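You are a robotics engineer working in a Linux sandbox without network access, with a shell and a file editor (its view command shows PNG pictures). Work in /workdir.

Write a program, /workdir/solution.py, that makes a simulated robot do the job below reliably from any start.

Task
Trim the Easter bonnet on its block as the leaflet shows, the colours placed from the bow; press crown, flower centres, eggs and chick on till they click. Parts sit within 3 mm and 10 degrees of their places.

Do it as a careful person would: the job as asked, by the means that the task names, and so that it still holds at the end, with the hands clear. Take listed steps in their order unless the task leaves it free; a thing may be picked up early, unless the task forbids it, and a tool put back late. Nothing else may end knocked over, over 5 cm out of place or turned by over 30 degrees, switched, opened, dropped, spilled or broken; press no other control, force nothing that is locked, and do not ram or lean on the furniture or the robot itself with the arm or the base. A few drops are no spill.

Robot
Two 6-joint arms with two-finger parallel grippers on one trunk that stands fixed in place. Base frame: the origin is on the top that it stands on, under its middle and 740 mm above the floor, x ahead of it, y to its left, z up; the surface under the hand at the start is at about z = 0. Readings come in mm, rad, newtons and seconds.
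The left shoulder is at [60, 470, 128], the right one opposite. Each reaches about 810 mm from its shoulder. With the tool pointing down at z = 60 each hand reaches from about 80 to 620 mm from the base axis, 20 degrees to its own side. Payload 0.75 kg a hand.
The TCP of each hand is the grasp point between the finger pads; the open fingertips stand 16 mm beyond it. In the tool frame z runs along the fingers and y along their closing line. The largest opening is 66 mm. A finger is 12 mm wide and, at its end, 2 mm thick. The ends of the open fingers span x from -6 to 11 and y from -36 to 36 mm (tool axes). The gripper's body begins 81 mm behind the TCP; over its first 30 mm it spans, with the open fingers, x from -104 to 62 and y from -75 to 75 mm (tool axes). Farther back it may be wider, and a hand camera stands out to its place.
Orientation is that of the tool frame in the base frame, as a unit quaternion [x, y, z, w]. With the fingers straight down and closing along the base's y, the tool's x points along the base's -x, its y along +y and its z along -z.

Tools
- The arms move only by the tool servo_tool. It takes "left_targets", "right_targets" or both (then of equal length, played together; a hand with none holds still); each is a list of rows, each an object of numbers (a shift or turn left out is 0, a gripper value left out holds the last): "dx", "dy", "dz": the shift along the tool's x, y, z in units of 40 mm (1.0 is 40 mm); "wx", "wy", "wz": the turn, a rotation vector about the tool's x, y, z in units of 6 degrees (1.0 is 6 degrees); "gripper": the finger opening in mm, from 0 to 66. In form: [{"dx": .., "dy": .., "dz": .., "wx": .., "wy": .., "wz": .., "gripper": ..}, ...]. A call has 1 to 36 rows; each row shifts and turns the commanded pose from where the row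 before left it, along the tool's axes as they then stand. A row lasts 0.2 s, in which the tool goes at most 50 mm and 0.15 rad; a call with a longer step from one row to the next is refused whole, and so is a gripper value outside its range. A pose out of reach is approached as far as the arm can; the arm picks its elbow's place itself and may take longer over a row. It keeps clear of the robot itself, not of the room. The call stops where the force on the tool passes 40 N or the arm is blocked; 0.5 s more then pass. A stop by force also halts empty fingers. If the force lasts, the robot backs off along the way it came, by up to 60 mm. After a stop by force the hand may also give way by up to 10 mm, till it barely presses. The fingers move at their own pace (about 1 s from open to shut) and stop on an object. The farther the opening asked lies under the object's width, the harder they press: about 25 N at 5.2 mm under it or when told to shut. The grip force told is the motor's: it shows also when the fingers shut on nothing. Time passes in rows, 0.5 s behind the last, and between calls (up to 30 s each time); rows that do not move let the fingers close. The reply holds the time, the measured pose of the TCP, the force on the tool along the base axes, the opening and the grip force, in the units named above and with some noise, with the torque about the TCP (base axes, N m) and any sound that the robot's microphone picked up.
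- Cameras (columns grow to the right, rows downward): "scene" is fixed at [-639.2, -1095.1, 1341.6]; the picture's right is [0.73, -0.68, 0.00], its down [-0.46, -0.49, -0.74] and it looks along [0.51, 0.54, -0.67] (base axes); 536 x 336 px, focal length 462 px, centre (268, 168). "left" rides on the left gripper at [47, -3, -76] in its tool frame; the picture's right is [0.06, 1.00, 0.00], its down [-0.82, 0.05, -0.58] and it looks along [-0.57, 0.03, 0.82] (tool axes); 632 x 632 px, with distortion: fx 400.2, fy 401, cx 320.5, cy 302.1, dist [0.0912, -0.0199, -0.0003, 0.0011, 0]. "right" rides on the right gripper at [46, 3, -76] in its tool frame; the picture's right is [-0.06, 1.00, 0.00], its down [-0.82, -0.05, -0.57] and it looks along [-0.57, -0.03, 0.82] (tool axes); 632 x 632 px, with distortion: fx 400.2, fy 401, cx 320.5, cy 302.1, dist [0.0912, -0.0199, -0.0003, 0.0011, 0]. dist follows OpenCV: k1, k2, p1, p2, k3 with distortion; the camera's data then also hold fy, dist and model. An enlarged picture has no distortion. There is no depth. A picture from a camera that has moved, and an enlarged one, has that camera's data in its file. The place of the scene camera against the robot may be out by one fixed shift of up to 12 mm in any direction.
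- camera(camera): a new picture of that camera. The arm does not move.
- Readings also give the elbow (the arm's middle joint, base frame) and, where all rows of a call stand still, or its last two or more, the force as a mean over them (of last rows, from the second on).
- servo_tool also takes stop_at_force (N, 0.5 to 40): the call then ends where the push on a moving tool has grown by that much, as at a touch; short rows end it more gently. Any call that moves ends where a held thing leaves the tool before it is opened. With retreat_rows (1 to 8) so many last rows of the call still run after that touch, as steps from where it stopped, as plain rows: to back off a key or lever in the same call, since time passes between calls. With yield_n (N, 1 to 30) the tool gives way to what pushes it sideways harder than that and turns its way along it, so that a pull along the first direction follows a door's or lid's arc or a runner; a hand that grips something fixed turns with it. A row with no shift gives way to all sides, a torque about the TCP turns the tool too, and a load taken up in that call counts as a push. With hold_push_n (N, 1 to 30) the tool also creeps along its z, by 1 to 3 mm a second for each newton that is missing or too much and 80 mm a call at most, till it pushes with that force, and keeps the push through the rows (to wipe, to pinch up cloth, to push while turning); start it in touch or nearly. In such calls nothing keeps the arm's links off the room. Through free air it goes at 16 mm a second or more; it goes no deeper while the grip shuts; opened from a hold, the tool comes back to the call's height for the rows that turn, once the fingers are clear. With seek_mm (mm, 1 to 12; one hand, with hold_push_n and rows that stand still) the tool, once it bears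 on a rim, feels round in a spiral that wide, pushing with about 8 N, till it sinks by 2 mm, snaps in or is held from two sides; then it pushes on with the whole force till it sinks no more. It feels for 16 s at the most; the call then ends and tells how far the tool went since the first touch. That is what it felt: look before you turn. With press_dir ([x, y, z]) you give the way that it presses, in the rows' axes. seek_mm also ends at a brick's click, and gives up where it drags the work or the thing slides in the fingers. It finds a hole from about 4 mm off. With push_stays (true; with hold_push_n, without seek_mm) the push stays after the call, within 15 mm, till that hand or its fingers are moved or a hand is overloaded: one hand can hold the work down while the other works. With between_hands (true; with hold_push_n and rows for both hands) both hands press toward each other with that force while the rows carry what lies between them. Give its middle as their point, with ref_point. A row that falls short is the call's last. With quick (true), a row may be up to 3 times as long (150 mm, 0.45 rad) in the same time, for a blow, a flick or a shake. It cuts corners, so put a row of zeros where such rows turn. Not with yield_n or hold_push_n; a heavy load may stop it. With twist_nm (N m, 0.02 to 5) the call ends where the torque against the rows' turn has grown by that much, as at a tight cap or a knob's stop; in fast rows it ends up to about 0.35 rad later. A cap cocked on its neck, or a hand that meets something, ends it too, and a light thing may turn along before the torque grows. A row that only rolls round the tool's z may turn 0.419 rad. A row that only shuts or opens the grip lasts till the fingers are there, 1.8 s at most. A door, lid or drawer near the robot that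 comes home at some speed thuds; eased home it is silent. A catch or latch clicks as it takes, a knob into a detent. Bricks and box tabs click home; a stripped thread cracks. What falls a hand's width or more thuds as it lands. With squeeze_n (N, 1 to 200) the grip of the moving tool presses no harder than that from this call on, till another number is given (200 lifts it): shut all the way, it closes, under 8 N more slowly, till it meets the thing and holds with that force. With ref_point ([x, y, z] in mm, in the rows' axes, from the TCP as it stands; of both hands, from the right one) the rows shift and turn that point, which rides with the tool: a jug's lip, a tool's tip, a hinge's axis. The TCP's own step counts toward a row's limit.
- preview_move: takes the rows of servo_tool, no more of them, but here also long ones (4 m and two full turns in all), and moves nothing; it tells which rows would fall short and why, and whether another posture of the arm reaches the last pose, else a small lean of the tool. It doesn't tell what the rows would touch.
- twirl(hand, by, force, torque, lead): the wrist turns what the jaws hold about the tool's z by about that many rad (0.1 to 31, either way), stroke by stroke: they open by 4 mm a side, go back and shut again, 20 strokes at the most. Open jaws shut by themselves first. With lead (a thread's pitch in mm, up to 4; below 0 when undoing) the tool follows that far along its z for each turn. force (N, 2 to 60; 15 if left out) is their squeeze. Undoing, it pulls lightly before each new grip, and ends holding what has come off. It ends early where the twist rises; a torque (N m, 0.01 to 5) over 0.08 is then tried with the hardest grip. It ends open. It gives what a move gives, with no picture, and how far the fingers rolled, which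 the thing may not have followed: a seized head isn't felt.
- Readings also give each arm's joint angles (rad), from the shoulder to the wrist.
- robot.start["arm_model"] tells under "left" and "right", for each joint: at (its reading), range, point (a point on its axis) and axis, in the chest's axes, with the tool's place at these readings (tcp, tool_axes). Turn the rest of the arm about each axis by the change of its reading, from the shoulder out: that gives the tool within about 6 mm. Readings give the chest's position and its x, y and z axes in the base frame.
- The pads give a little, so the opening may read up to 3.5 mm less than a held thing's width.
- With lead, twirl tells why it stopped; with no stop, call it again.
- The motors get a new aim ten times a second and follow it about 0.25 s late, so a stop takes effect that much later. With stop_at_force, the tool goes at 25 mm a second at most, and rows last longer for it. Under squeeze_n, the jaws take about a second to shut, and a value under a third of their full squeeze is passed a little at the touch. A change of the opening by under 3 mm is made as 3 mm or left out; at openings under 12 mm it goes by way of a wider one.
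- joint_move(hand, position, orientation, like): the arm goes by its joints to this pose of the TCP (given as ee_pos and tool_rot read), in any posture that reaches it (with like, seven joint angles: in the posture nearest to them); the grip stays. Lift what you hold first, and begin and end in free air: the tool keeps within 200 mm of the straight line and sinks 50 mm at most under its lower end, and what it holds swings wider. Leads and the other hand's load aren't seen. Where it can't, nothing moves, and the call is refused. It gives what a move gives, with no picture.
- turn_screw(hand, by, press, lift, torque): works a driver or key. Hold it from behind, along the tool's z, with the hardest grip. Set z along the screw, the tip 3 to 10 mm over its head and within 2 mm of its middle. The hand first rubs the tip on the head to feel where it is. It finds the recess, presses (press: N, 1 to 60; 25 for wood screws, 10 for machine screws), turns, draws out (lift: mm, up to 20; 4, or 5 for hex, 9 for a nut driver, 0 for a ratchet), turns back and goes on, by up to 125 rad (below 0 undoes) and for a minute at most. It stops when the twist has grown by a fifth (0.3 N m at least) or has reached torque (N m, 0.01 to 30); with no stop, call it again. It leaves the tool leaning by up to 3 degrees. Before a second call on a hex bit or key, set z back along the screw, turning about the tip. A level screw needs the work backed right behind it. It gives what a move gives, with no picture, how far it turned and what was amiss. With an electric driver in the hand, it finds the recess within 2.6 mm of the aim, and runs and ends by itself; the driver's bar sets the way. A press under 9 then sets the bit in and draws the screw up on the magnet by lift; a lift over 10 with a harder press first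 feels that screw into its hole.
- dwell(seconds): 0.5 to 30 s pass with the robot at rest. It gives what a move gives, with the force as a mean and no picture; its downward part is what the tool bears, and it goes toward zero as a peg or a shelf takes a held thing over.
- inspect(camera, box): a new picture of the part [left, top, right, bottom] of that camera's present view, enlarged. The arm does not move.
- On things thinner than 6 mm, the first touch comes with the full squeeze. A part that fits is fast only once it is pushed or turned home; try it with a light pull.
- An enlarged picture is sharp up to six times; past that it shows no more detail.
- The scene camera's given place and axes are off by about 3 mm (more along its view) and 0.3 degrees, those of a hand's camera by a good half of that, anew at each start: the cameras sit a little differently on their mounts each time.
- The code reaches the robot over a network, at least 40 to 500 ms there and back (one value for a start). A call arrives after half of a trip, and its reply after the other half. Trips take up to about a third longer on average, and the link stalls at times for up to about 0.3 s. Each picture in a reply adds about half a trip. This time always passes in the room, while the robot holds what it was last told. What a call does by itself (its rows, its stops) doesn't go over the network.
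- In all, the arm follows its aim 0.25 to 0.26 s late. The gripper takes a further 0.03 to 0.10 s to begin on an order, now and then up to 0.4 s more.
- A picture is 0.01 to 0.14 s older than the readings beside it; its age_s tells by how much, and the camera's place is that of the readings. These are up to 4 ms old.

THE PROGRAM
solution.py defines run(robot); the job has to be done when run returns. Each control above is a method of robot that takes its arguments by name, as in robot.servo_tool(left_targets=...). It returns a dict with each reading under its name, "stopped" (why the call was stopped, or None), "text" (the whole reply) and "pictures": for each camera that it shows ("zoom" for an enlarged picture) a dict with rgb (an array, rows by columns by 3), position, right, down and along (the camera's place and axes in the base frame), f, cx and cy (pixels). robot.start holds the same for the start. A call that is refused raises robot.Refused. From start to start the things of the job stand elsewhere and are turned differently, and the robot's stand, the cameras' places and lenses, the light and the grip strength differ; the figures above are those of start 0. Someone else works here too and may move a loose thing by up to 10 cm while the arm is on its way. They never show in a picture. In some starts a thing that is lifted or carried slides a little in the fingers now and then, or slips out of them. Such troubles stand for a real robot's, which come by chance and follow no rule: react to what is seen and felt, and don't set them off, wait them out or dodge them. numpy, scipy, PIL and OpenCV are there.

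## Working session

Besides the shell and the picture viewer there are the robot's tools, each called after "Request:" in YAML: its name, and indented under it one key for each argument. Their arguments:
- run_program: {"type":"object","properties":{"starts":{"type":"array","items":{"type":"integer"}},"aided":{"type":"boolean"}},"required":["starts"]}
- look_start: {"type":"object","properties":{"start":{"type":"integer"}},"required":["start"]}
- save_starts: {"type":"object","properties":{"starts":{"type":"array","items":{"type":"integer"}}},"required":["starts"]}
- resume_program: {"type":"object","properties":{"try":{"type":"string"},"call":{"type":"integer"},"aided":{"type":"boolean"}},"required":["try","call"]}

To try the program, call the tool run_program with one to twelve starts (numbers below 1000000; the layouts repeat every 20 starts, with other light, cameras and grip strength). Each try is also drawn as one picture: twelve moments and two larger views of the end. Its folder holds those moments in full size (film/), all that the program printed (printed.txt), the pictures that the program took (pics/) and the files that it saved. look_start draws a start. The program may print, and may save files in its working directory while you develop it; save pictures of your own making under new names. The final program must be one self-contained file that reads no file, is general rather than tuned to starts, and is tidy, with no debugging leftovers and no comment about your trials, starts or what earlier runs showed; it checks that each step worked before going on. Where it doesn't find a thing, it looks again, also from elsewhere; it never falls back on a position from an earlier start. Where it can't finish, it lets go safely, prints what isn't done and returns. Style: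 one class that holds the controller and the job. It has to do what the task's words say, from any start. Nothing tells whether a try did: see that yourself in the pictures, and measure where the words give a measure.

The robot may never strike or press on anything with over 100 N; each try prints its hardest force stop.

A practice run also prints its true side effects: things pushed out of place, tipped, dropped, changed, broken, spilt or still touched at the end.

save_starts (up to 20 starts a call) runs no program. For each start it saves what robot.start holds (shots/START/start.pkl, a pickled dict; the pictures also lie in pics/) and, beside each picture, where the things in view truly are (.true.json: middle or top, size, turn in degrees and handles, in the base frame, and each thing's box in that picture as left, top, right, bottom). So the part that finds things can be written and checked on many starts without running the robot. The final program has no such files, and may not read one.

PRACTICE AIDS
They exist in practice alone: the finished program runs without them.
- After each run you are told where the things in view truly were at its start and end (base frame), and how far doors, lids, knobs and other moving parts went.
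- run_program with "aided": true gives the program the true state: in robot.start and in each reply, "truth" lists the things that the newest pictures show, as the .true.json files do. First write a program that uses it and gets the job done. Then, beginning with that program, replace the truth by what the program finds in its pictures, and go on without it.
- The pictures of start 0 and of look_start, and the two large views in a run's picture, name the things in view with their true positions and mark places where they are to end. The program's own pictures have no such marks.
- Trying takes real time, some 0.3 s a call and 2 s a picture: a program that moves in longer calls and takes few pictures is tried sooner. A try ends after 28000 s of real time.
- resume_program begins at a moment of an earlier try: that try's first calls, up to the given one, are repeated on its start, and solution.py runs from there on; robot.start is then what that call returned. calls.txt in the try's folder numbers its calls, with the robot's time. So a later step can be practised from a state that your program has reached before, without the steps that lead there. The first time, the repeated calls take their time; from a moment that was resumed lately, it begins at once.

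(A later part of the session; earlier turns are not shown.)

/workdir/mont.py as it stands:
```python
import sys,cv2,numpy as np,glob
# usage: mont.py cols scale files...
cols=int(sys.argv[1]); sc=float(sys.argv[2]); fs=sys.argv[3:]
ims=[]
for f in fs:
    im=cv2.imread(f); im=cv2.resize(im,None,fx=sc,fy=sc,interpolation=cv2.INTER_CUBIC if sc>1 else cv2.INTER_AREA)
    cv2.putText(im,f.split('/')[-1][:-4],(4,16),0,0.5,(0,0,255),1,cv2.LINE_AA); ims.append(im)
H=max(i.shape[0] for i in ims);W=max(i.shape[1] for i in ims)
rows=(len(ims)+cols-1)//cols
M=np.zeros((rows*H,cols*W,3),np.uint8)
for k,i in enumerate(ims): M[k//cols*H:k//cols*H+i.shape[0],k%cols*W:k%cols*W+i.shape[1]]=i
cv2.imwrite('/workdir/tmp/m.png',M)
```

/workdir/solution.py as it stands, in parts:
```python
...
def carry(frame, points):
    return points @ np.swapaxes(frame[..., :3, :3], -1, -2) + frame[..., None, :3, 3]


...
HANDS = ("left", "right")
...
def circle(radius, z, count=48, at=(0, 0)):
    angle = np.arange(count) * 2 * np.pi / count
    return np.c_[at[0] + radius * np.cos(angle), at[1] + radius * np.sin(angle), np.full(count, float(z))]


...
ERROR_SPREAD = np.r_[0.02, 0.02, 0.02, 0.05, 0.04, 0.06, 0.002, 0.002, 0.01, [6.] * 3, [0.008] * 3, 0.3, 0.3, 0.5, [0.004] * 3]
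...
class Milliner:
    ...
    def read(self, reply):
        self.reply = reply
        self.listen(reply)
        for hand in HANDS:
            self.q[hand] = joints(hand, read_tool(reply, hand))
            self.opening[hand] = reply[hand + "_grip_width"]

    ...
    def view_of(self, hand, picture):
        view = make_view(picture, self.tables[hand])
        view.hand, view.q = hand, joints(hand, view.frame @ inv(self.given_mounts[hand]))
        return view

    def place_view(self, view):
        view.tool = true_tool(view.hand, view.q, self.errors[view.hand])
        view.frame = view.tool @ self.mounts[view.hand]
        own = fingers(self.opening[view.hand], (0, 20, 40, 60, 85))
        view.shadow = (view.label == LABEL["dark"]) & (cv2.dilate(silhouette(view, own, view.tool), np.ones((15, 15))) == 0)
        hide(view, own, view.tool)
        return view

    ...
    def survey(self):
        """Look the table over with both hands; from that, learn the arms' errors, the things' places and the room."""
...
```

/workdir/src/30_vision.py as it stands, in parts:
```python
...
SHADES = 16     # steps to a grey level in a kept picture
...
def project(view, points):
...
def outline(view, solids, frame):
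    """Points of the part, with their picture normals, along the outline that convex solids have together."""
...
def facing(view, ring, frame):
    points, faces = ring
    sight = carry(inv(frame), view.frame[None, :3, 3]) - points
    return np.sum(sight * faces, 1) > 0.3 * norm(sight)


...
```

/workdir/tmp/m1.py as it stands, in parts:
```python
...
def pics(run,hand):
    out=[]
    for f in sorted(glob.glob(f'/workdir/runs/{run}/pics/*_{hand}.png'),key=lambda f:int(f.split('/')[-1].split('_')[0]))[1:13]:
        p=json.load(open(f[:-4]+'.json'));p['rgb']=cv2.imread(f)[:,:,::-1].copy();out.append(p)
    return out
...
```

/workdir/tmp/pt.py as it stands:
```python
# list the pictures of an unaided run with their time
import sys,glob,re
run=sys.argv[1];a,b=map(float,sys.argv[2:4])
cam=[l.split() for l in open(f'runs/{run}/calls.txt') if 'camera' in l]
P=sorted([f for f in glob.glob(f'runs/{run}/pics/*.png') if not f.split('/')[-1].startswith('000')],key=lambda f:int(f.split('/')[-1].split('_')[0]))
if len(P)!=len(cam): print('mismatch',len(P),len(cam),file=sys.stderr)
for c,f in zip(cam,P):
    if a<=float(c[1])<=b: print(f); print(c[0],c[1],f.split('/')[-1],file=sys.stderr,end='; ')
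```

View /workdir/tmp/m.png

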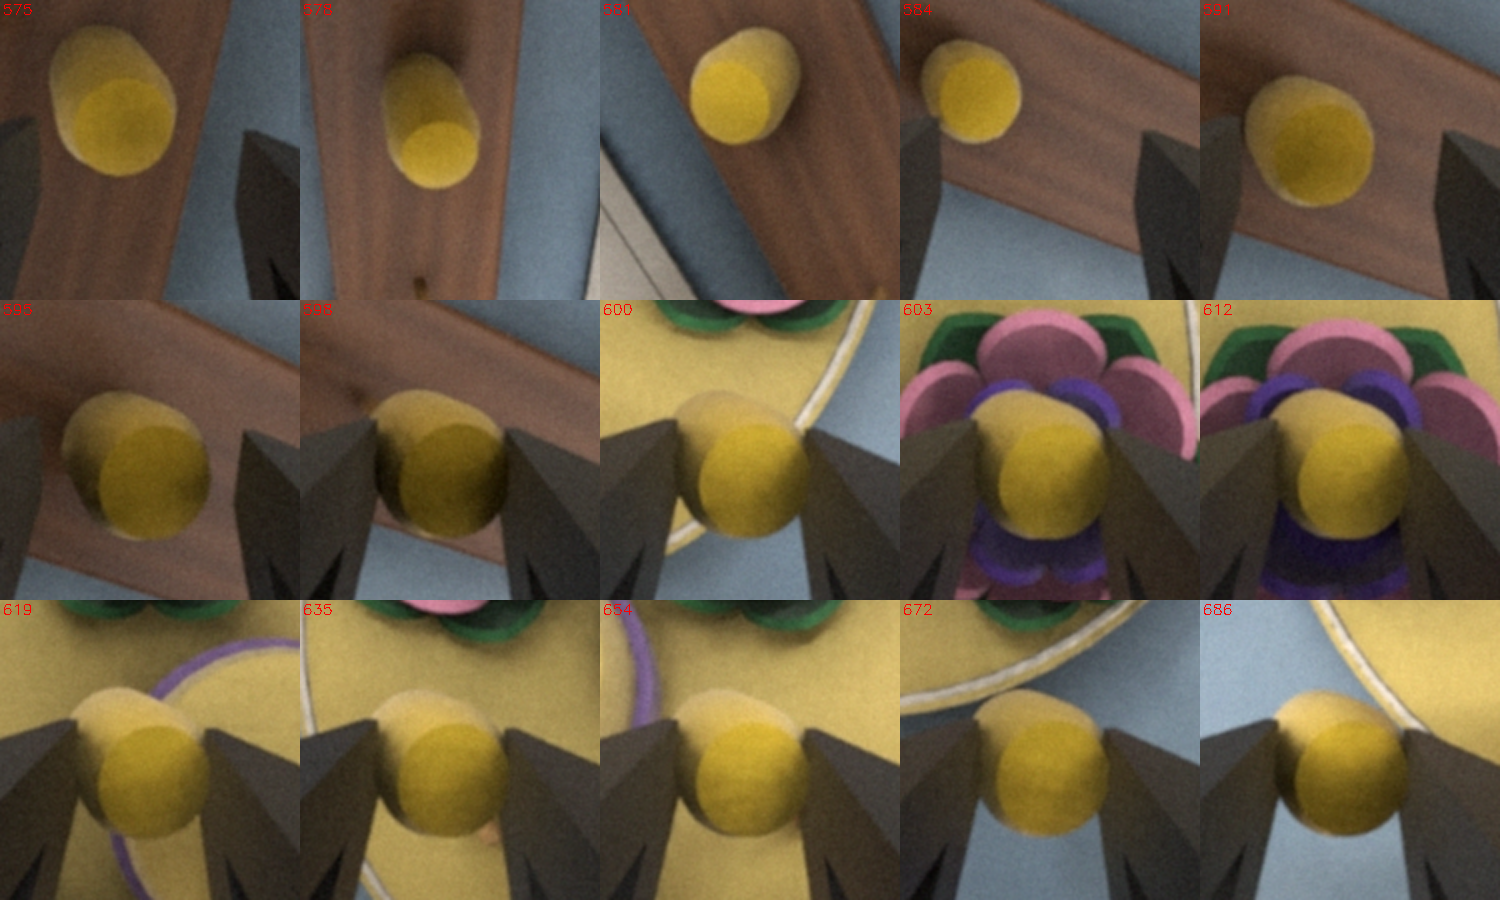

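```bash
cd /workdir && sed -n 1,215p src/35_detect.py
```

```text
# ---------------------------------------------------------------- finding things

COUNT = {("block", "wood"): 1, ("brim", "straw"): 1, ("crown", "straw"): 1, ("band", "lilac"): 1, ("nest", "brown"): 1,
         ("leaf", "green"): 3, ("large", "pink"): 1, ("large", "lilac"): 1, ("large", "purple"): 1,
         ("small", "purple"): 1, ("small", "white"): 1, ("small", "pink"): 1, ("centre", "gold"): 3,
         ("chick", "gold"): 1, ("egg", "blue"): 1, ("egg", "orange"): 1, ("egg", "lime"): 1}
ROLLING = ("egg", "centre", "chick")
WORK_AREA = (np.array([150., 100.]), 800.)     # its middle and radius
AHEAD = pose([300, 0, 0])       # where the search begins for a thing that was never seen
LOST, ROUGH, SURE = range(3)    # how well a thing's pose is known


def part(sort, frame, known):
    """A thing of the job: the leaflet's step that it is in place for, and how often it was searched for and missed."""
    return SimpleNamespace(sort=sort, kind=sort[0], frame=frame, known=known, step=None, sweeps=0, misses=0)


def middle(kind, frame):
    return frame[..., :3, 3] + frame[..., :3, 2] * SHAPES[kind].height / 2


def standing(place, yaw):
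    return pose(place, spin(2, yaw))


def levels(kind, frame):
    """Heights of the points all over the part."""
    return carry(frame, np.vstack(SHAPES[kind].solids[None]))[..., 2]


def rested(kind, place, yaw, tip, twist=0.):
    """The part twisted, tipped toward the heading yaw, and set down with its middle over the place."""
    rot = spin(2, yaw) @ spin(1, tip) @ spin(2, twist)
    frame = pose(place - rot[..., 2] * SHAPES[kind].height / 2, rot)
    return shifted(frame, UP * (place[2] - levels(kind, frame).min(-1))[..., None])


def stances(kind, place, tumbled):
    """The ways in which the part may rest at that place: as it is laid out, or after a fall."""
    period = SHAPES[kind].period if kind != "brim" else 0
    twists = np.arange(6) * period / 6 if period else np.zeros(1)
    frames = [*standing(place, twists), *(rested(kind, place, np.arange(16) * np.pi / 8, np.pi / 2) if kind in ROLLING else [])]
    if tumbled and kind != "block":
        frames += [] if kind in ("brim", "band") else [*rested(kind, place, twists, np.pi)]
        for tip in {"brim": (12, 24), "band": (12, 25, 45, 65, 90)}.get(kind, (25, 50, 75, 100, 130, 155)):
            frames += [*rested(kind, place, np.arange(12)[:, None] * np.pi / 6, tip * DEG, twists[::3]).reshape(-1, 4, 4)]
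    return frames


def silhouette(view, form, frame):
    mask = np.zeros(view.label.shape, np.uint8)
    for points in (carry(frame, solid) for solid in form.solids[None]):
        ahead = points[(points - view.frame[:3, 3]) @ view.frame[:3, 2] > 10]
        if len(ahead):
            hull = cv2.convexHull(np.float32(np.clip(project(view, ahead), -4000, 4000)))
            cv2.fillConvexPoly(mask, np.int32(hull * 16), 1, shift=4)
    return mask


def hide(view, form, frame, margin=2):
    """Mark what this shape covers in the picture as not to be seen."""
    view.label[cv2.dilate(silhouette(view, form, frame), np.ones((2 * margin + 1,) * 2)) > 0] = LABEL["dark"]


def screens(other, thing, view):
    """Whether the other thing stands beside this one on the camera's side, or sits above it on the same pin."""
    if thing.step and other.step and thing.step[1] == other.step[1]:
        return other.frame[2, 3] > thing.frame[2, 3]
    place = middle(thing.kind, thing.frame)
    away, camera = (middle(other.kind, other.frame) - place)[:2], (view.frame[:3, 3] - place)[:2]
    return norm(away) > SHAPES[other.kind].radius and away @ camera > norm(away) * SHAPES[thing.kind].radius


def toward_bow(view, frame):
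    """The brim's pose, turned to where the picture shows its red bow; None if it doesn't."""
    arcs = np.stack([circle(radius, 5, 360) for radius in range(80, 90, 2)])
    red = np.mean(labels_at(view, project(view, carry(frame, arcs))) == LABEL["red"], 0)
    windows = np.array([np.roll(red, -k) for k in range(-9, 10)])
    best = windows.sum(0).argmax()
    if windows[:, best].sum() > 4:
        return frame @ pose(rot=spin(2, (best + np.average(range(-9, 10), weights=windows[:, best])) * DEG))


def toward_beak(view, frame):
    """The chick upright, turned about its head to where the picture shows its beak and eyes; and how clearly it does."""
    turned = pose(carry(frame, HEAD[None])[0], spin(2, np.arange(360) * DEG)) @ pose(-HEAD)
    head, beak, eyes = (np.log(colours_at(view, project(view, carry(turned, points))) + 8)
                        for points in (HEAD[None] + UP * 8, BEAK, EYES))
    red = beak - np.median(head, 0)
    front = np.sum(turned[:, :3, 0] * unit(view.frame[:3, 3] - carry(frame, HEAD[None])), 1)
    score = np.mean(red[..., 0] - red[..., 1], 1) + 0.2 * np.mean(np.median(head[..., 0]) - eyes[..., 0], 1)
    score = np.mean([np.roll(score, k) for k in range(-3, 4)], 0) * np.clip(1 + 3 * front, 0, 1)
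    return turned[score.argmax()], score.max()


def belied(view, kind, frame):
    """Whether a flower centre or the nest shows the camera its other end: one end of each is darker in the middle."""
    along = unit(view.frame[:3, 3] - frame[:3, 3]) @ frame[:3, 2]
    top = along > 0
    rings = [(1.2, 24 * top), (4.3, 24 * top)] if kind == "centre" else [(8, 2 * top), (18.5, 3 + 8 * top)]
    inner, outer = np.median(colours_at(view, project(view, carry(frame, lathe(rings, 16).reshape(2, -1, 3))))[..., 0], 1)
    if kind == "centre":
        return abs(along) > 0.4 and (inner < 0.75 * outer) == top
    return kind == "nest" and abs(along) > 0.8 and (inner < 0.9 * outer) != top


def trimmed(brim, things):
    """The shape of the brim with the flowers and eggs among these things on it, and with the pins that still show."""
    solids = {None: RIM.solids[None], "red": SHAPES["brim"].solids["red"], "darker": []}
    frames = [inv(brim.frame) @ thing.frame for thing in things]
    for thing, frame in zip(things, frames):
        if thing.kind in (*CUPS, "egg"):
            solids.setdefault(thing.sort[1], []).extend(carry(frame, solid) for solid in SHAPES[thing.kind].solids[None])
    capped = [frame[:2, 3] for thing, frame in zip(things, frames) if thing.kind in (*ROLLING, "small")]
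    crowned = any(thing.kind == "crown" for thing in things)
    pins = SHAPES["brim"].solids["darker"] + [pin(0, 41, DECK + CROWN_PIN_TOP, 0)] * crowned
    solids["darker"] = [solid for solid in pins if all(norm(solid[0, :2] - place) > 10 for place in capped)]
    return shape({tint: group for tint, group in solids.items() if group}, [], 95., 54.)


def brim_turn(views, form, frame):
    """How far the brim of that shape is turned from that pose, by where the pictures show the colours of all that is on it."""
    turns, score = np.arange(-45, 46) * DEG / 3, 0
    marks = {tint: np.vstack(solids) for tint, solids in form.solids.items() if tint not in (None, "darker", "red")}
    marks = {tint: points[::len(points) // 150] for tint, points in marks.items()}
    marks["red"] = np.array([[83.2 + x, y, 6] for x in (-2, 0, 2) for y in range(-9, 10, 2)])
    for place in (solid[:12, :2].mean(0) for solid in form.solids.get("darker", [])):
        colour = "green" if round((heading(place) / DEG - 20) / 60) % 2 else "brown"
        if norm(place) > 1:
            marks[colour] = np.vstack([*marks.get(colour, []), lathe([(1.2, z) for z in range(4, 18, 3)], 4, place)])
    for view in views:
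        for colour, points in marks.items():
            labels = labels_at(view, project(view, carry(frame @ pose(rot=spin(2, turns)), points)))
            right, hidden = is_colour(labels, colour), labels == LABEL["dark"]
            score = score + np.sum(right + hidden * right.sum() / (np.sum(~hidden) + 1), 1)
    return turns[np.argmax(np.convolve(np.pad(score, 2, "edge"), [1, 2, 3, 2, 1], "valid") - 300 * np.abs(turns))]


def judge(views, sort, found, form=None):
    """Add how much of the fitted part shows, has its colour, and has bare table around it; and one figure for all that."""
    form, labels, within, around = form or SHAPES[sort[0]], [], [], []
    for view in views:
        points, normals = outline(view, form.solids[None], found.frame)
        pixels = project(view, carry(found.frame, points))
        labels.append(view.label[silhouette(view, form, found.frame) > 0])
        within.append(labels_at(view, pixels - 3 * normals))
        around.append(labels_at(view, pixels + 4 * normals))
    labels, within, around = map(np.concatenate, (labels, within, around))
    found.sort, found.view = sort, views[0]
    found.shown = np.sum(within != LABEL["dark"]) / (len(within) + 1)
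    found.filled = is_colour(labels, sort[1], True).sum() / (np.sum(labels != LABEL["dark"]) + 1)
    found.bare = np.sum(around == LABEL["table"]) / (np.sum(around != LABEL["dark"]) + 1)
    found.quality = found.share * found.filled
    return found


def slack_of(kind, frame, tumbled=False):
    """How far the pose of a resting part is free to differ from the one assumed."""
    if tumbled and kind != "block":
        return np.r_[20, 20, 12, [0.15 if tilt(frame) > 0.1 or kind != "brim" else 0.03] * 2, 0.3]
    return np.r_[20, 20, 6 if kind in ROLLING else 1, [0.15 if tilt(frame) > 0.1 else 0.01] * 2, 0.3]


def examine(views, sort, place, around, doubt=0., tumbled=False):
    """The best fit of this sort of part within about around mm of the place. Doubt (0 to 1) is that in the camera's pose."""
    (kind, colour), form = sort, SHAPES[sort[0]]
    scores, frames = map(np.array, zip(*(search(view, form, colour, stances(kind, place, tumbled), around) for view in views)))
    places, misses = meeting(views, middle(kind, frames))
    scores, frames = scores.mean(0) - 0.02 * misses, shifted(frames[0], places - middle(kind, frames[0]))
    best = None
    for k in np.argsort(-scores)[:5 * len(views) if tumbled else 3 if kind in ROLLING else 1]:
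        if scores[k] < max(0.4 if tumbled else 0.45, scores.max() - 0.12):
            break
        slack = slack_of(kind, frames[k], tumbled) + doubt * np.array([0, 0, 30, 0.08, 0.08, 0])
        size = form.radius * views[0].focal[0] / norm(frames[k, :3, 3] - views[0].frame[:3, 3])
        coarse = [size * 0.3 * doubt + 8, size * 0.15 * doubt + 8] if doubt > 0.5 else [max(4, size / 6)] * tumbled
        found = fit(views, form, colour, frames[k], slack, [*coarse, max(4, size / 8), 4, 2.5, 2])
        if kind == "brim" and (frame := toward_bow(views[0], found.frame)) is not None:
            found = fit(views, form, colour, frame, slack, (5, 3, 2, 2))
        judge(views, sort, found)
        found.quality += 0.5 * (scores[k] - scores.max())
        found.quality -= 0.15 * sum(belied(view, kind, found.frame) for view in views if len(views) > 1)
        if best is None or found.quality > best.quality:
            best = found
    return best


def spot(view, sorts, doubt=0., tumbled=False, bonnet=None):
    """All parts of these sorts that the picture shows on the table, or on the bonnet if its place is given."""
    results, bare = [], cv2.integral(np.uint8(view.label == LABEL["table"]))
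    for colour in dict.fromkeys(sort[1] for sort in sorts):
        mask = np.uint8(view.label == LABEL[colour] if colour == "lime" else is_colour(view.label, colour))
        for _ in range(3):
            mask = cv2.morphologyEx(cv2.morphologyEx(mask, cv2.MORPH_CLOSE, np.ones((3, 3))), cv2.MORPH_OPEN, np.ones((3, 3)))
            count, blobs, stats, centres = cv2.connectedComponentsWithStats(mask)
            for k in range(1, count):
                left, top = np.maximum(stats[k, :2] - stats[k, 2:4].max(), 0)
                right, bottom = np.minimum(stats[k, :2] + stats[k, 2:4] + stats[k, 2:4].max(), view.size)
                on_table = bare[bottom, right] - bare[top, right] - bare[bottom, left] + bare[top, left] > stats[k, 4] / 2
                fits = []
                for sort, level in ((sort, level) for sort in sorts for level in (0, BLOCK_TOP + 6)):
                    form = SHAPES[sort[0]]
                    place = at_height(view, centres[k], level + min(form.radius, form.height / 2))
                    if sort[1] != colour or stats[k, 4] <= 30 or place is None or norm(place[:2] - WORK_AREA[0]) > WORK_AREA[1]:
                        continue
                    if not (bonnet is not None and norm((place - bonnet)[:2]) < 100 if level else on_table):
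                        continue
                    distance = norm(place - view.frame[:3, 3])
                    fill = stats[k, 4] * (distance / view.focal[0]) ** 2 / (np.pi * form.radius ** 2)
                    if distance < 650 and view.frame[2, 3] > 0.45 * distance and 0.2 < fill < 5:
                        fits.append(examine([view], sort, np.r_[place[:2], level], form.radius * 1.2, doubt, tumbled))
                best = max(filter(None, fits), key=lambda found: found.quality, default=None)
                if best and best.quality > 0.35 and best.shown > 0.3:
                    results.append(best)
                    mask[cv2.dilate(silhouette(view, SHAPES[best.sort[0]], best.frame), np.ones((5, 5))) > 0] = 0
```

```bash
cd /workdir && python mont.py 6 0.42 $(python tmp/pt.py 074_start206 1440 1760)
```

```text
660 1469.6 717_left.png; 663 1474.4 720_left.png; 668 1482.9 725_left.png; 673 1509.1 730_left.png; 676 1514.0 733_left.png; 684 1525.7 741_left.png; 690 1549.2 748_left.png; 693 1554.0 751_left.png; 704 1574.0 762_left.png; 708 1583.0 766_left.png; 711 1587.8 769_left.png; 721 1604.0 779_left.png; 726 1620.9 784_left.png; 729 1625.8 787_left.png; 731 1633.4 790_left.png; 740 1650.2 799_left.png; 743 1661.8 802_left.png; 745 1668.3 804_left.png; 748 1681.3 807_left.png; 750 1687.3 809_left.png; 753 1694.7 812_left.png; 756 1710.5 815_left.png; 758 1716.9 817_left.png; 761 1729.9 821_left.png; 763 1741.7 823_left.png; 765 1748.1 825_left.png; 
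```

View /workdir/tmp/m.png

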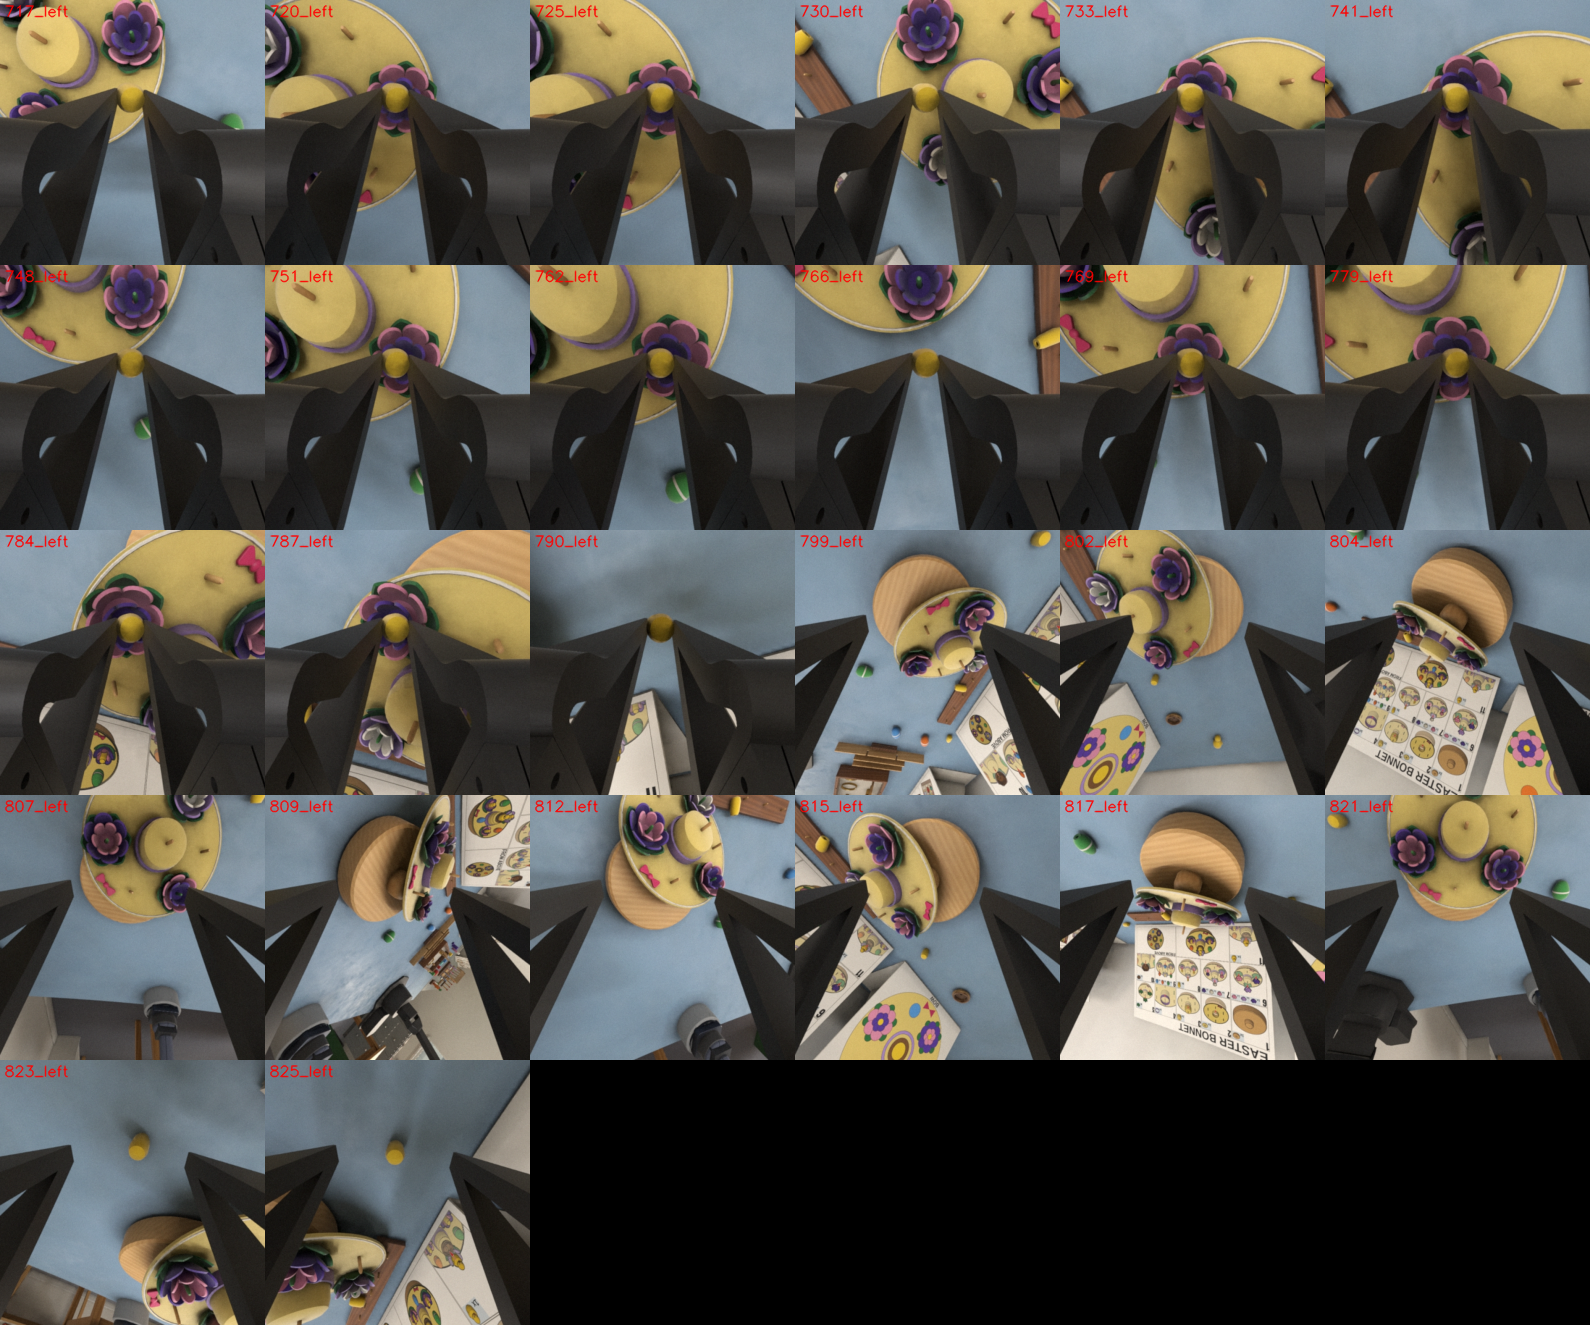

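```bash
cd /workdir && python - <<'E'
import glob,cv2,numpy as np
ims=[]
for s in range(200,212):
    if s==206: continue
    P=sorted(glob.glob(f'runs/074_start{s}/pics/*.png'),key=lambda f:int(f.split('/')[-1].split('_')[0]))
    for f in P[-3::2]:
        im=cv2.resize(cv2.imread(f),None,fx=.42,fy=.42,interpolation=cv2.INTER_AREA);cv2.putText(im,f'{s} '+f.split('/')[-1],(2,14),0,.5,(0,0,255));ims.append(im)
while len(ims)%6: ims.append(ims[0]*0)
cv2.imwrite('tmp/m.png',np.vstack([np.hstack(ims[k:k+6]) for k in range(0,len(ims),6)]))
E
```

```text
(no output)
```

View /workdir/tmp/m.png

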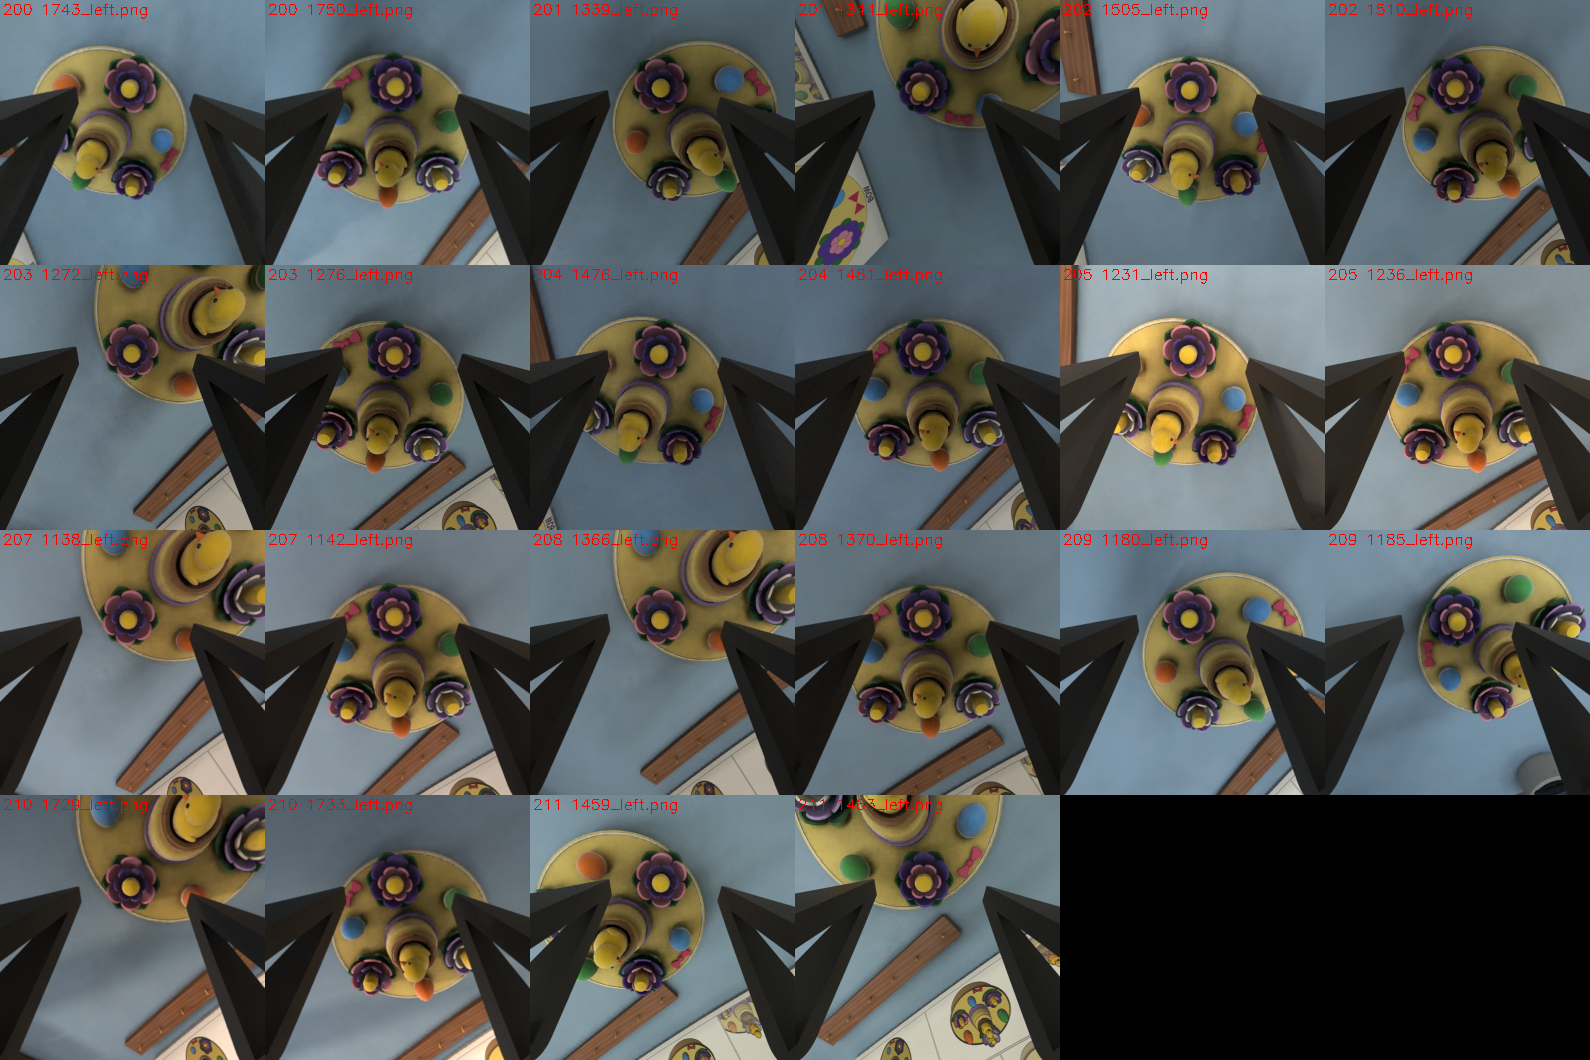

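```bash
cd /workdir && cp solution.py old/solution_074.py && cat > tmp/rp.py <<'E'
# offline: rebuild the surveyed state of an unaided run from its pictures
import sys,os
exec(open('/workdir/tmp/m1.py').read().split("if __name__")[0])
def load(run,n,hand=None):
    f=glob.glob(f'/workdir/runs/{run}/pics/{n:03d}_{hand or "*"}.png')[0];p=json.load(open(f[:-4]+'.json'));p['rgb']=cv2.imread(f)[:,:,::-1].copy();p['hand']=f.split('_')[-1][:-4];return p
class Off(Milliner):
    def note(s,*w): print(*[np.round(x,2) if isinstance(x,(float,np.ndarray)) else x for x in w])
    def jump(s,q): pass
    def follow(s,*a,**k): pass
    def picture(s): return s.queue[s.hand].pop(0)
def surveyed(run,given):
    f=f'/workdir/tmp/sv_{run}.pkl';m=Off.__new__(Off)
    if os.path.exists(f): m.__dict__.update(pickle.load(open(f,'rb')));return m
    m.q={h:np.zeros(6) for h in HANDS};m.opening={h:66. for h in HANDS};m.tables={};m.errors={h:np.zeros(len(ERROR_SPREAD)) for h in HANDS}
    m.failed=[];m.held=None;m.given_mounts=given;m.mounts=dict(given);m.queue={h:pics(run,h) for h in HANDS}
    m.survey();pickle.dump(m.__dict__,open(f,'wb'));return m
def view(m,run,n,opening=66.):
    p=load(run,n);m.hand=p['hand'];m.opening[m.hand]=opening;return m.place_view(m.view_of(m.hand,p))
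def drawn(view,fits,box=None,sc=1):
    im=cv2.resize(np.clip(view.rgb[:,:,::-1]/SHADES*1.3,0,255).astype(np.uint8),None,fx=sc,fy=sc,interpolation=cv2.INTER_CUBIC)
    for form,frame in fits:
        P=[outline(view,s,frame)[0] for s in form.solids.values()]+[r[0][facing(view,r,frame)] for r in form.creases]
        for u in project(view,carry(frame,np.vstack(P))): cv2.circle(im,tuple(int(v) for v in np.clip((u+.5)*sc,-999,9999)),1,(0,0,255),-1)
    return im[box[1]*sc:box[3]*sc,box[0]*sc:box[2]*sc] if box else im
def sheet(ims,cols):
    ims=list(ims)
    while len(ims)%cols: ims.append(ims[0]*0)
    cv2.imwrite('/workdir/tmp/m.png',np.vstack([np.hstack(ims[k:k+cols]) for k in range(0,len(ims),cols)]))
E
python - <<'E'
import pickle,glob,numpy as np
np.set_printoptions(precision=3,suppress=True)
for r in ('073_start106','073_start100','072_start26'):
    d=pickle.load(open(sorted(glob.glob(f'runs/{r}/ck_*.pkl'))[0],'rb'));print(d['given_mounts']['left'][:3].ravel(),d['given_mounts']['right'][:3,3])
E
sed -n 110,264p src/30_vision.py; sed -n 1,62p src/45_grips.py
```

```text
[  0.06   -0.816  -0.575  46.928   0.998   0.05    0.033  -2.765   0.002
  -0.576   0.817 -75.017] [ 46.857   3.059 -76.109]
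[  0.059  -0.817  -0.573  46.748   0.998   0.047   0.035  -2.4    -0.002
  -0.574   0.819 -74.471] [ 46.249   3.374 -75.898]
[  0.059  -0.818  -0.573  46.429   0.998   0.048   0.035  -2.315  -0.001
  -0.574   0.819 -74.808] [ 45.794   3.303 -76.108]
        walked = (np.arange(count) + 0.5) * ends[-1] / count
        k = np.searchsorted(ends, walked) - 1
        share = ((walked - ends[k]) / length[k])[:, None]
        points.append(solid[hull[k]] * (1 - share) + solid[after[k]] * share)
        pixels.append(flat[hull[k]] + side[k] * share)
        normals.append(side[k, ::-1] * [1, -1] / length[k, None])
        polygons.append(np.rint(np.clip(flat[hull], -4000, 4000) * 16).astype(np.int32))
    points, normals, pixels = np.vstack(points), np.vstack(normals), np.vstack(pixels)
    covered = np.zeros(view.label.shape, np.uint8)
    for polygon in polygons:
        cv2.fillConvexPoly(covered, polygon, 1, shift=4)
    beyond = np.clip(np.rint(pixels + 2 * normals), 0, view.size - 1).astype(int)
    free = covered[beyond[:, 1], beyond[:, 0]] == 0
    return points[free], normals[free]


def facing(view, ring, frame):
    points, faces = ring
    sight = carry(inv(frame), view.frame[None, :3, 3]) - points
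    return np.sum(sight * faces, 1) > 0.3 * norm(sight)


def find_edges(view, points, normals, reach, colour):
    """Look along each normal for an edge: one that leaves the colour (or a "darker" thing), else the sharpest.

    Returns the pixels found, where one was found, and where the picture was clear enough to tell."""
    start = project(view, points)
    step = max(0.5, reach / 12)
    offsets = np.arange(-np.ceil(reach / step) - 6, np.ceil(reach / step) + 7) * step
    line = start[:, None] + normals[:, None] * offsets[:, None]
    profile = colours_at(view, line)
    slope = norm(profile[:, 2:] - profile[:, :-2]) / (2 * step)
    before, peak, after = slope[:, 4:-6], slope[:, 5:-5], slope[:, 6:-4]
    score = np.minimum(peak, 12 + peak / 4) * ((peak >= before) & (peak > after) & (peak > 2.5))
    score = score / (1 + (offsets[6:-6] / reach) ** 2)
    labels = labels_at(view, line)
    dark = labels == LABEL["dark"]
    hidden = dark[:, 11:-1] & dark[:, 12:] | dark[:, :-12] & dark[:, 1:-11]
    hidden &= colour != "dark"
    if colour in ("dark", "darker"):
        score = score * ((profile[:, 7:-5] - profile[:, 5:-7]).sum(-1) > 0)
    elif colour:
        own = is_colour(labels, colour, True).astype(float)
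        inner = (own[:, :-12] + own[:, 2:-10] + own[:, 4:-8]) / 3
        outer = (own[:, 8:-4] + own[:, 10:-2] + own[:, 12:]) / 3
        score = score * np.minimum(1, 1.5 * inner) * (1 - 0.85 * outer)
    rows, best = np.arange(len(start)), score.argmax(1)
    before, peak, after = before[rows, best], peak[rows, best], after[rows, best]
    offset = offsets[6:-6][best] + step * np.clip((before - after) / np.minimum(2 * (before - 2 * peak + after), -1e-6), -1, 1)
    found = (score[rows, best] > 0.6) & ~hidden[rows, best]
    return start + normals * offset[:, None], found, found | ~hidden[:, hidden.shape[1] // 2]


def match_edges(view, form, colour, frame, reach):
    """Rows of [point of the part, picture normal, pixel found, is of the outline], and the outline's clear length."""
    rows, clear = [np.zeros((0, 8))], 0
    for tint, solids in form.solids.items():
        points, normals = outline(view, solids, frame)
        if len(points) and (tint is None or reach <= 8):
            pixels, found, seen = find_edges(view, carry(frame, points), normals, reach, tint or colour)
            rows.append(np.c_[points, normals, pixels, np.full(len(points), tint is None)][found])
            clear += seen.sum() * (tint is None)
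    scale = view.focal[0] / norm(frame[:3, 3] - view.frame[:3, 3])
    for ring in form.creases if reach <= 4 else ():
        flat = project(view, carry(frame, ring[0]))
        along = np.roll(flat, -1, 0) - np.roll(flat, 1, 0)
        keep = facing(view, ring, frame)
        keep &= np.arange(len(keep)) % max(1, int(5 / np.mean(norm(along)) + 0.5)) == 0
        if keep.any() and scale > 1.5:
            normals = along[keep, ::-1] * [1, -1] / (norm(along[keep])[:, None] + 1e-9)
            pixels, found, _ = find_edges(view, carry(frame, ring[0][keep]), normals, min(reach, 0.8 * scale), None)
            rows.append(np.c_[ring[0][keep], normals, pixels, np.zeros(keep.sum())][found])
    return np.vstack(rows), clear


def misfit(view, rows, frame):
    """How far the matched edges lie off the part's, and how that changes with a nudge of the part."""
    points = carry(frame, rows[:, :3])
    across = np.sum(project(view, points + np.vstack([np.zeros(3), np.eye(3) / 100])[:, None]) * rows[:, 3:5], -1)
    pull = (across[1:] - across[0]).T * 100
    return np.sum(rows[:, 5:7] * rows[:, 3:5], 1) - across[0], np.c_[pull, np.cross(points - frame[:3, 3], pull)]


def fit(views, form, colour, frame, slack, reaches=(8, 4, 2.5, 2)):
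    """Lay the part's edges on those of the pictures, letting its pose give by about slack (three shifts, three turns).

    Returns its pose, the information on that, the share of the clear outline that fits, and how many points do."""
    prior, firmness = frame, np.diag(1 / np.square(slack))
    for reach in reaches:
        matches = [match_edges(view, form, colour, frame, reach) for view in views]
        for width in (reach / 2, reach / 4, reach / 5):
            information, pull, good = np.zeros((6, 6)), firmness @ gap(prior, frame), 0
            for view, (rows, _) in zip(views, matches):
                error, slope = misfit(view, rows, frame)
                weight = min(1, 50 / (len(rows) + 1)) / (width ** 2 + error ** 2) * width ** 2 / (width ** 2 + error ** 2)
                information += slope.T @ (slope * weight[:, None])
                pull += slope.T @ (error * weight)
                good += np.sum((np.abs(error) < 1.) * rows[:, 7])
            frame = nudged(frame, np.linalg.solve(information + firmness, pull))
    return SimpleNamespace(frame=frame, information=information, points=good,
                           share=good / (sum(clear for _, clear in matches) + 3))


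def overlap(image, mask):
    """The image's mean under the mask, for each place of the mask on it."""
    return cv2.matchTemplate(image, mask / mask.sum(), cv2.TM_CCORR)


def search(view, form, colour, stances, around):
    """Slide the part's silhouette over the picture, by up to around mm from each of these poses (all at one spot).

    Returns the best agreement (from -1 to 1) for each of them, and the pose that has it."""
    centre = carry(stances[0], np.array([[0, 0, form.height / 2]]))[0]
    sight = centre - view.frame[:3, 3]
    grain = max(form.radius, form.height / 2) / 20
    axes = np.linalg.qr(np.c_[sight, view.frame[:3, :2]])[0]
    axes = (axes * np.sign(axes[:, 0] @ sight))[:, [1, 2, 0]]
    half, margin = 30, int(around / grain) + 1
    lens = SimpleNamespace(frame=pose(view.frame[:3, 3], axes), focal=norm(sight) / grain, centre=half, dist=np.zeros(5))
    steps = np.arange(-half - margin, half + margin + 1) * grain
    labels = labels_at(view, project(view, centre + steps[:, None] * axes[:, 0] + steps[:, None, None] * axes[:, 1]))
    clear = np.float32(labels != LABEL["dark"])
    own = np.float32(is_colour(labels, colour))
    exact = np.float32(labels == LABEL[colour])
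    scores, frames = [], []
    for stance in stances:
        body = np.zeros((2 * half + 1,) * 2, np.uint8)
        for solid in form.solids[None]:
            hull = cv2.convexHull(np.float32(project(lens, carry(stance, solid))))
            cv2.fillConvexPoly(body, np.int32(hull * 16), 1, shift=4)
        body = cv2.erode(body, np.ones((2, 2)), anchor=(0, 0)) & cv2.erode(body, np.ones((2, 2)), anchor=(1, 1))
        rim = np.float32(cv2.dilate(body, np.ones((7, 7))) - body)
        body = np.float32(body)
        score = overlap(own * 0.8 + exact * 0.2 + (1 - clear) * 0.55, body) - 0.5 * overlap(own + (1 - clear) * 0.3, rim)
        for ring in form.marks:
            mark = np.zeros_like(body)
            dots = np.rint(project(lens, carry(stance, ring[0][facing(view, ring, stance)]))).astype(int)
            mark[dots[:, 1], dots[:, 0]] = 1
            if len(dots):
                score += 0.3 * overlap(clear - own, mark)
        row, column = np.unravel_index(score.argmax(), score.shape)
        ray = sight + ((column - margin) * axes[:, 0] + (row - margin) * axes[:, 1]) * grain
        scores.append(score.max())
        frames.append(shifted(stance, ray * sight[2] / ray[2] - sight))
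    return np.array(scores), np.array(frames)


def meeting(views, points):
    """Where the cameras' rays through their points (views by cases by 3) meet, and by how much they miss each other."""
    rays = unit(points - np.array([view.frame[None, :3, 3] for view in views]))
    across = np.eye(3) * 1.003 - rays[..., None] * rays[..., None, :]
    place = np.linalg.solve(across.sum(0), (across @ points[..., None]).sum(0))
    return place[..., 0], norm((across @ (points[..., None] - place))[..., 0]).max(0)


# ---------------------------------------------------------------- grips and paths

# Height on the upright part where the pads meet it, how far the fingertips reach past that, and its width there.
GRIPS = {"brim": (11, 6, 47), "crown": (18, 6, 55), "band": (7, 4.5, 62), "nest": (7.5, 4.5, 45), "leaf": (10, 6, 60),
         "large": (13, 4, 51), "small": (16, 3.8, 33), "egg": (13.6, 6, 25.4), "centre": (20, 4, 16), "chick": (15, 5.5, 28)}
NOTCH_GRIPS = {"leaf": (8, 5, 53), "large": (14, 5, 48), "small": (15, 5, 31)}     # for a cup that lies on its face
SOFT = {"leaf": 0.92, "egg": 0.905, "chick": 0.86}    # felt squashes, holes and all: it is pinched to this share of its width
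CUPS = ("leaf", "large", "small")
LYING = {"egg": 100 * DEG, "centre": 86 * DEG, "chick": 97 * DEG}    # how far they tilt when they lie on the table
LEANS = np.array([0, 12, -12, 23, -23, 34, -34, 41, -41, 46, -46, 51, -51, 56, -56]) * DEG
MAX_LEAN, SEAT_LEAN, HOVER, WIDEST = 57 * DEG, 25 * DEG, 50., 66.


def upturned(kind, frame):
    return kind in CUPS and tilt(frame) > 115 * DEG


def grips(kind, frame):
    """Poses of the TCP from which the fingers can take the part, and how wide it is between them."""
    (height, depth, width), axis = GRIPS[kind], frame[:3, 2]
    if upturned(kind, frame):
        ways = [(*frame[:3, :3] @ way, *NOTCH_GRIPS[kind]) for way in circle(1, 0, 12)[1::2]]
    elif kind in CUPS or abs(axis[2]) > 0.8:
        count = 6 if kind in CUPS else 4 if kind == "chick" else 24
        ways = [(*frame[:3, :3] @ way, height, depth, width) for way in circle(1, 0, count)]
    else:
        level, length = np.cross(UP, axis) / norm(axis[:2]), SHAPES[kind].height
        ways = [(*level * side, min(height, 13.6), 4, width) for side in (-1, 1)]
        ways += [(*axis * side, length / 2, 4, length) for side in (-1, 1) if kind in ROLLING]
    leans = LEANS if kind in ROLLING or tilt(frame) > 0.3 else LEANS[:7]
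    ways, lean = np.repeat(ways, len(leans), 0), np.tile(leans, len(ways))
    across, (height, depth, width) = ways[:, :3], ways[:, 3:].T
    rot = spin(2, heading(across) - np.pi / 2) @ spin(0, np.arcsin(np.clip(across[:, 2], -1, 1))) @ downward(0, lean)
    tips = frame[:3, 3] + axis * height[:, None] + rot[..., 2] * depth[:, None]
    tips[:, 2] = np.maximum(tips[:, 2], max(levels(kind, frame).min(), 0) + 1.5 + 4.8 * np.abs(np.sin(lean)))
    return pose(tips - rot @ FINGERTIP, rot), width


def rides(thing, host):
    """Whether the loose thing lies in or on that cup."""
    off = middle(thing.kind, thing.frame) - middle(host.kind, host.frame)
    return host.kind in CUPS and not thing.step and off[2] > 1 and norm(off[:2]) < SHAPES[host.kind].radius + 4


def tipped(kind, frame, tip, place, yaws):
    """The part brought to that tilt by the shortest way, turned to these headings, and set down at the place."""
    twists = np.arange(6) * np.pi / 3 if upturned(kind, frame) else [heading(frame[2, :3] * [-1, 1, 1])]
    return np.concatenate([rested(kind, place, yaws, tip, twist) for twist in twists])


def variants(kind, frame):
    """The poses in which the part is just as right as in this one."""
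    period = SHAPES[kind].period if kind != "brim" and SHAPES[kind].period else np.pi / 12
    return frame @ pose(rot=spin(2, np.arange(round(2 * np.pi / period)) * period))


def most_like(frames, frame):
    return frames[np.argmin(angle_between(frames, frame))]


def astride(width, spare=8):
    return np.minimum(width + spare, WIDEST)
```

Request:
save_starts:
  starts: [206]

```text
shots/206: start.pkl, pics/000_scene.true.json, pics/000_right.true.json, pics/000_left.true.json
```

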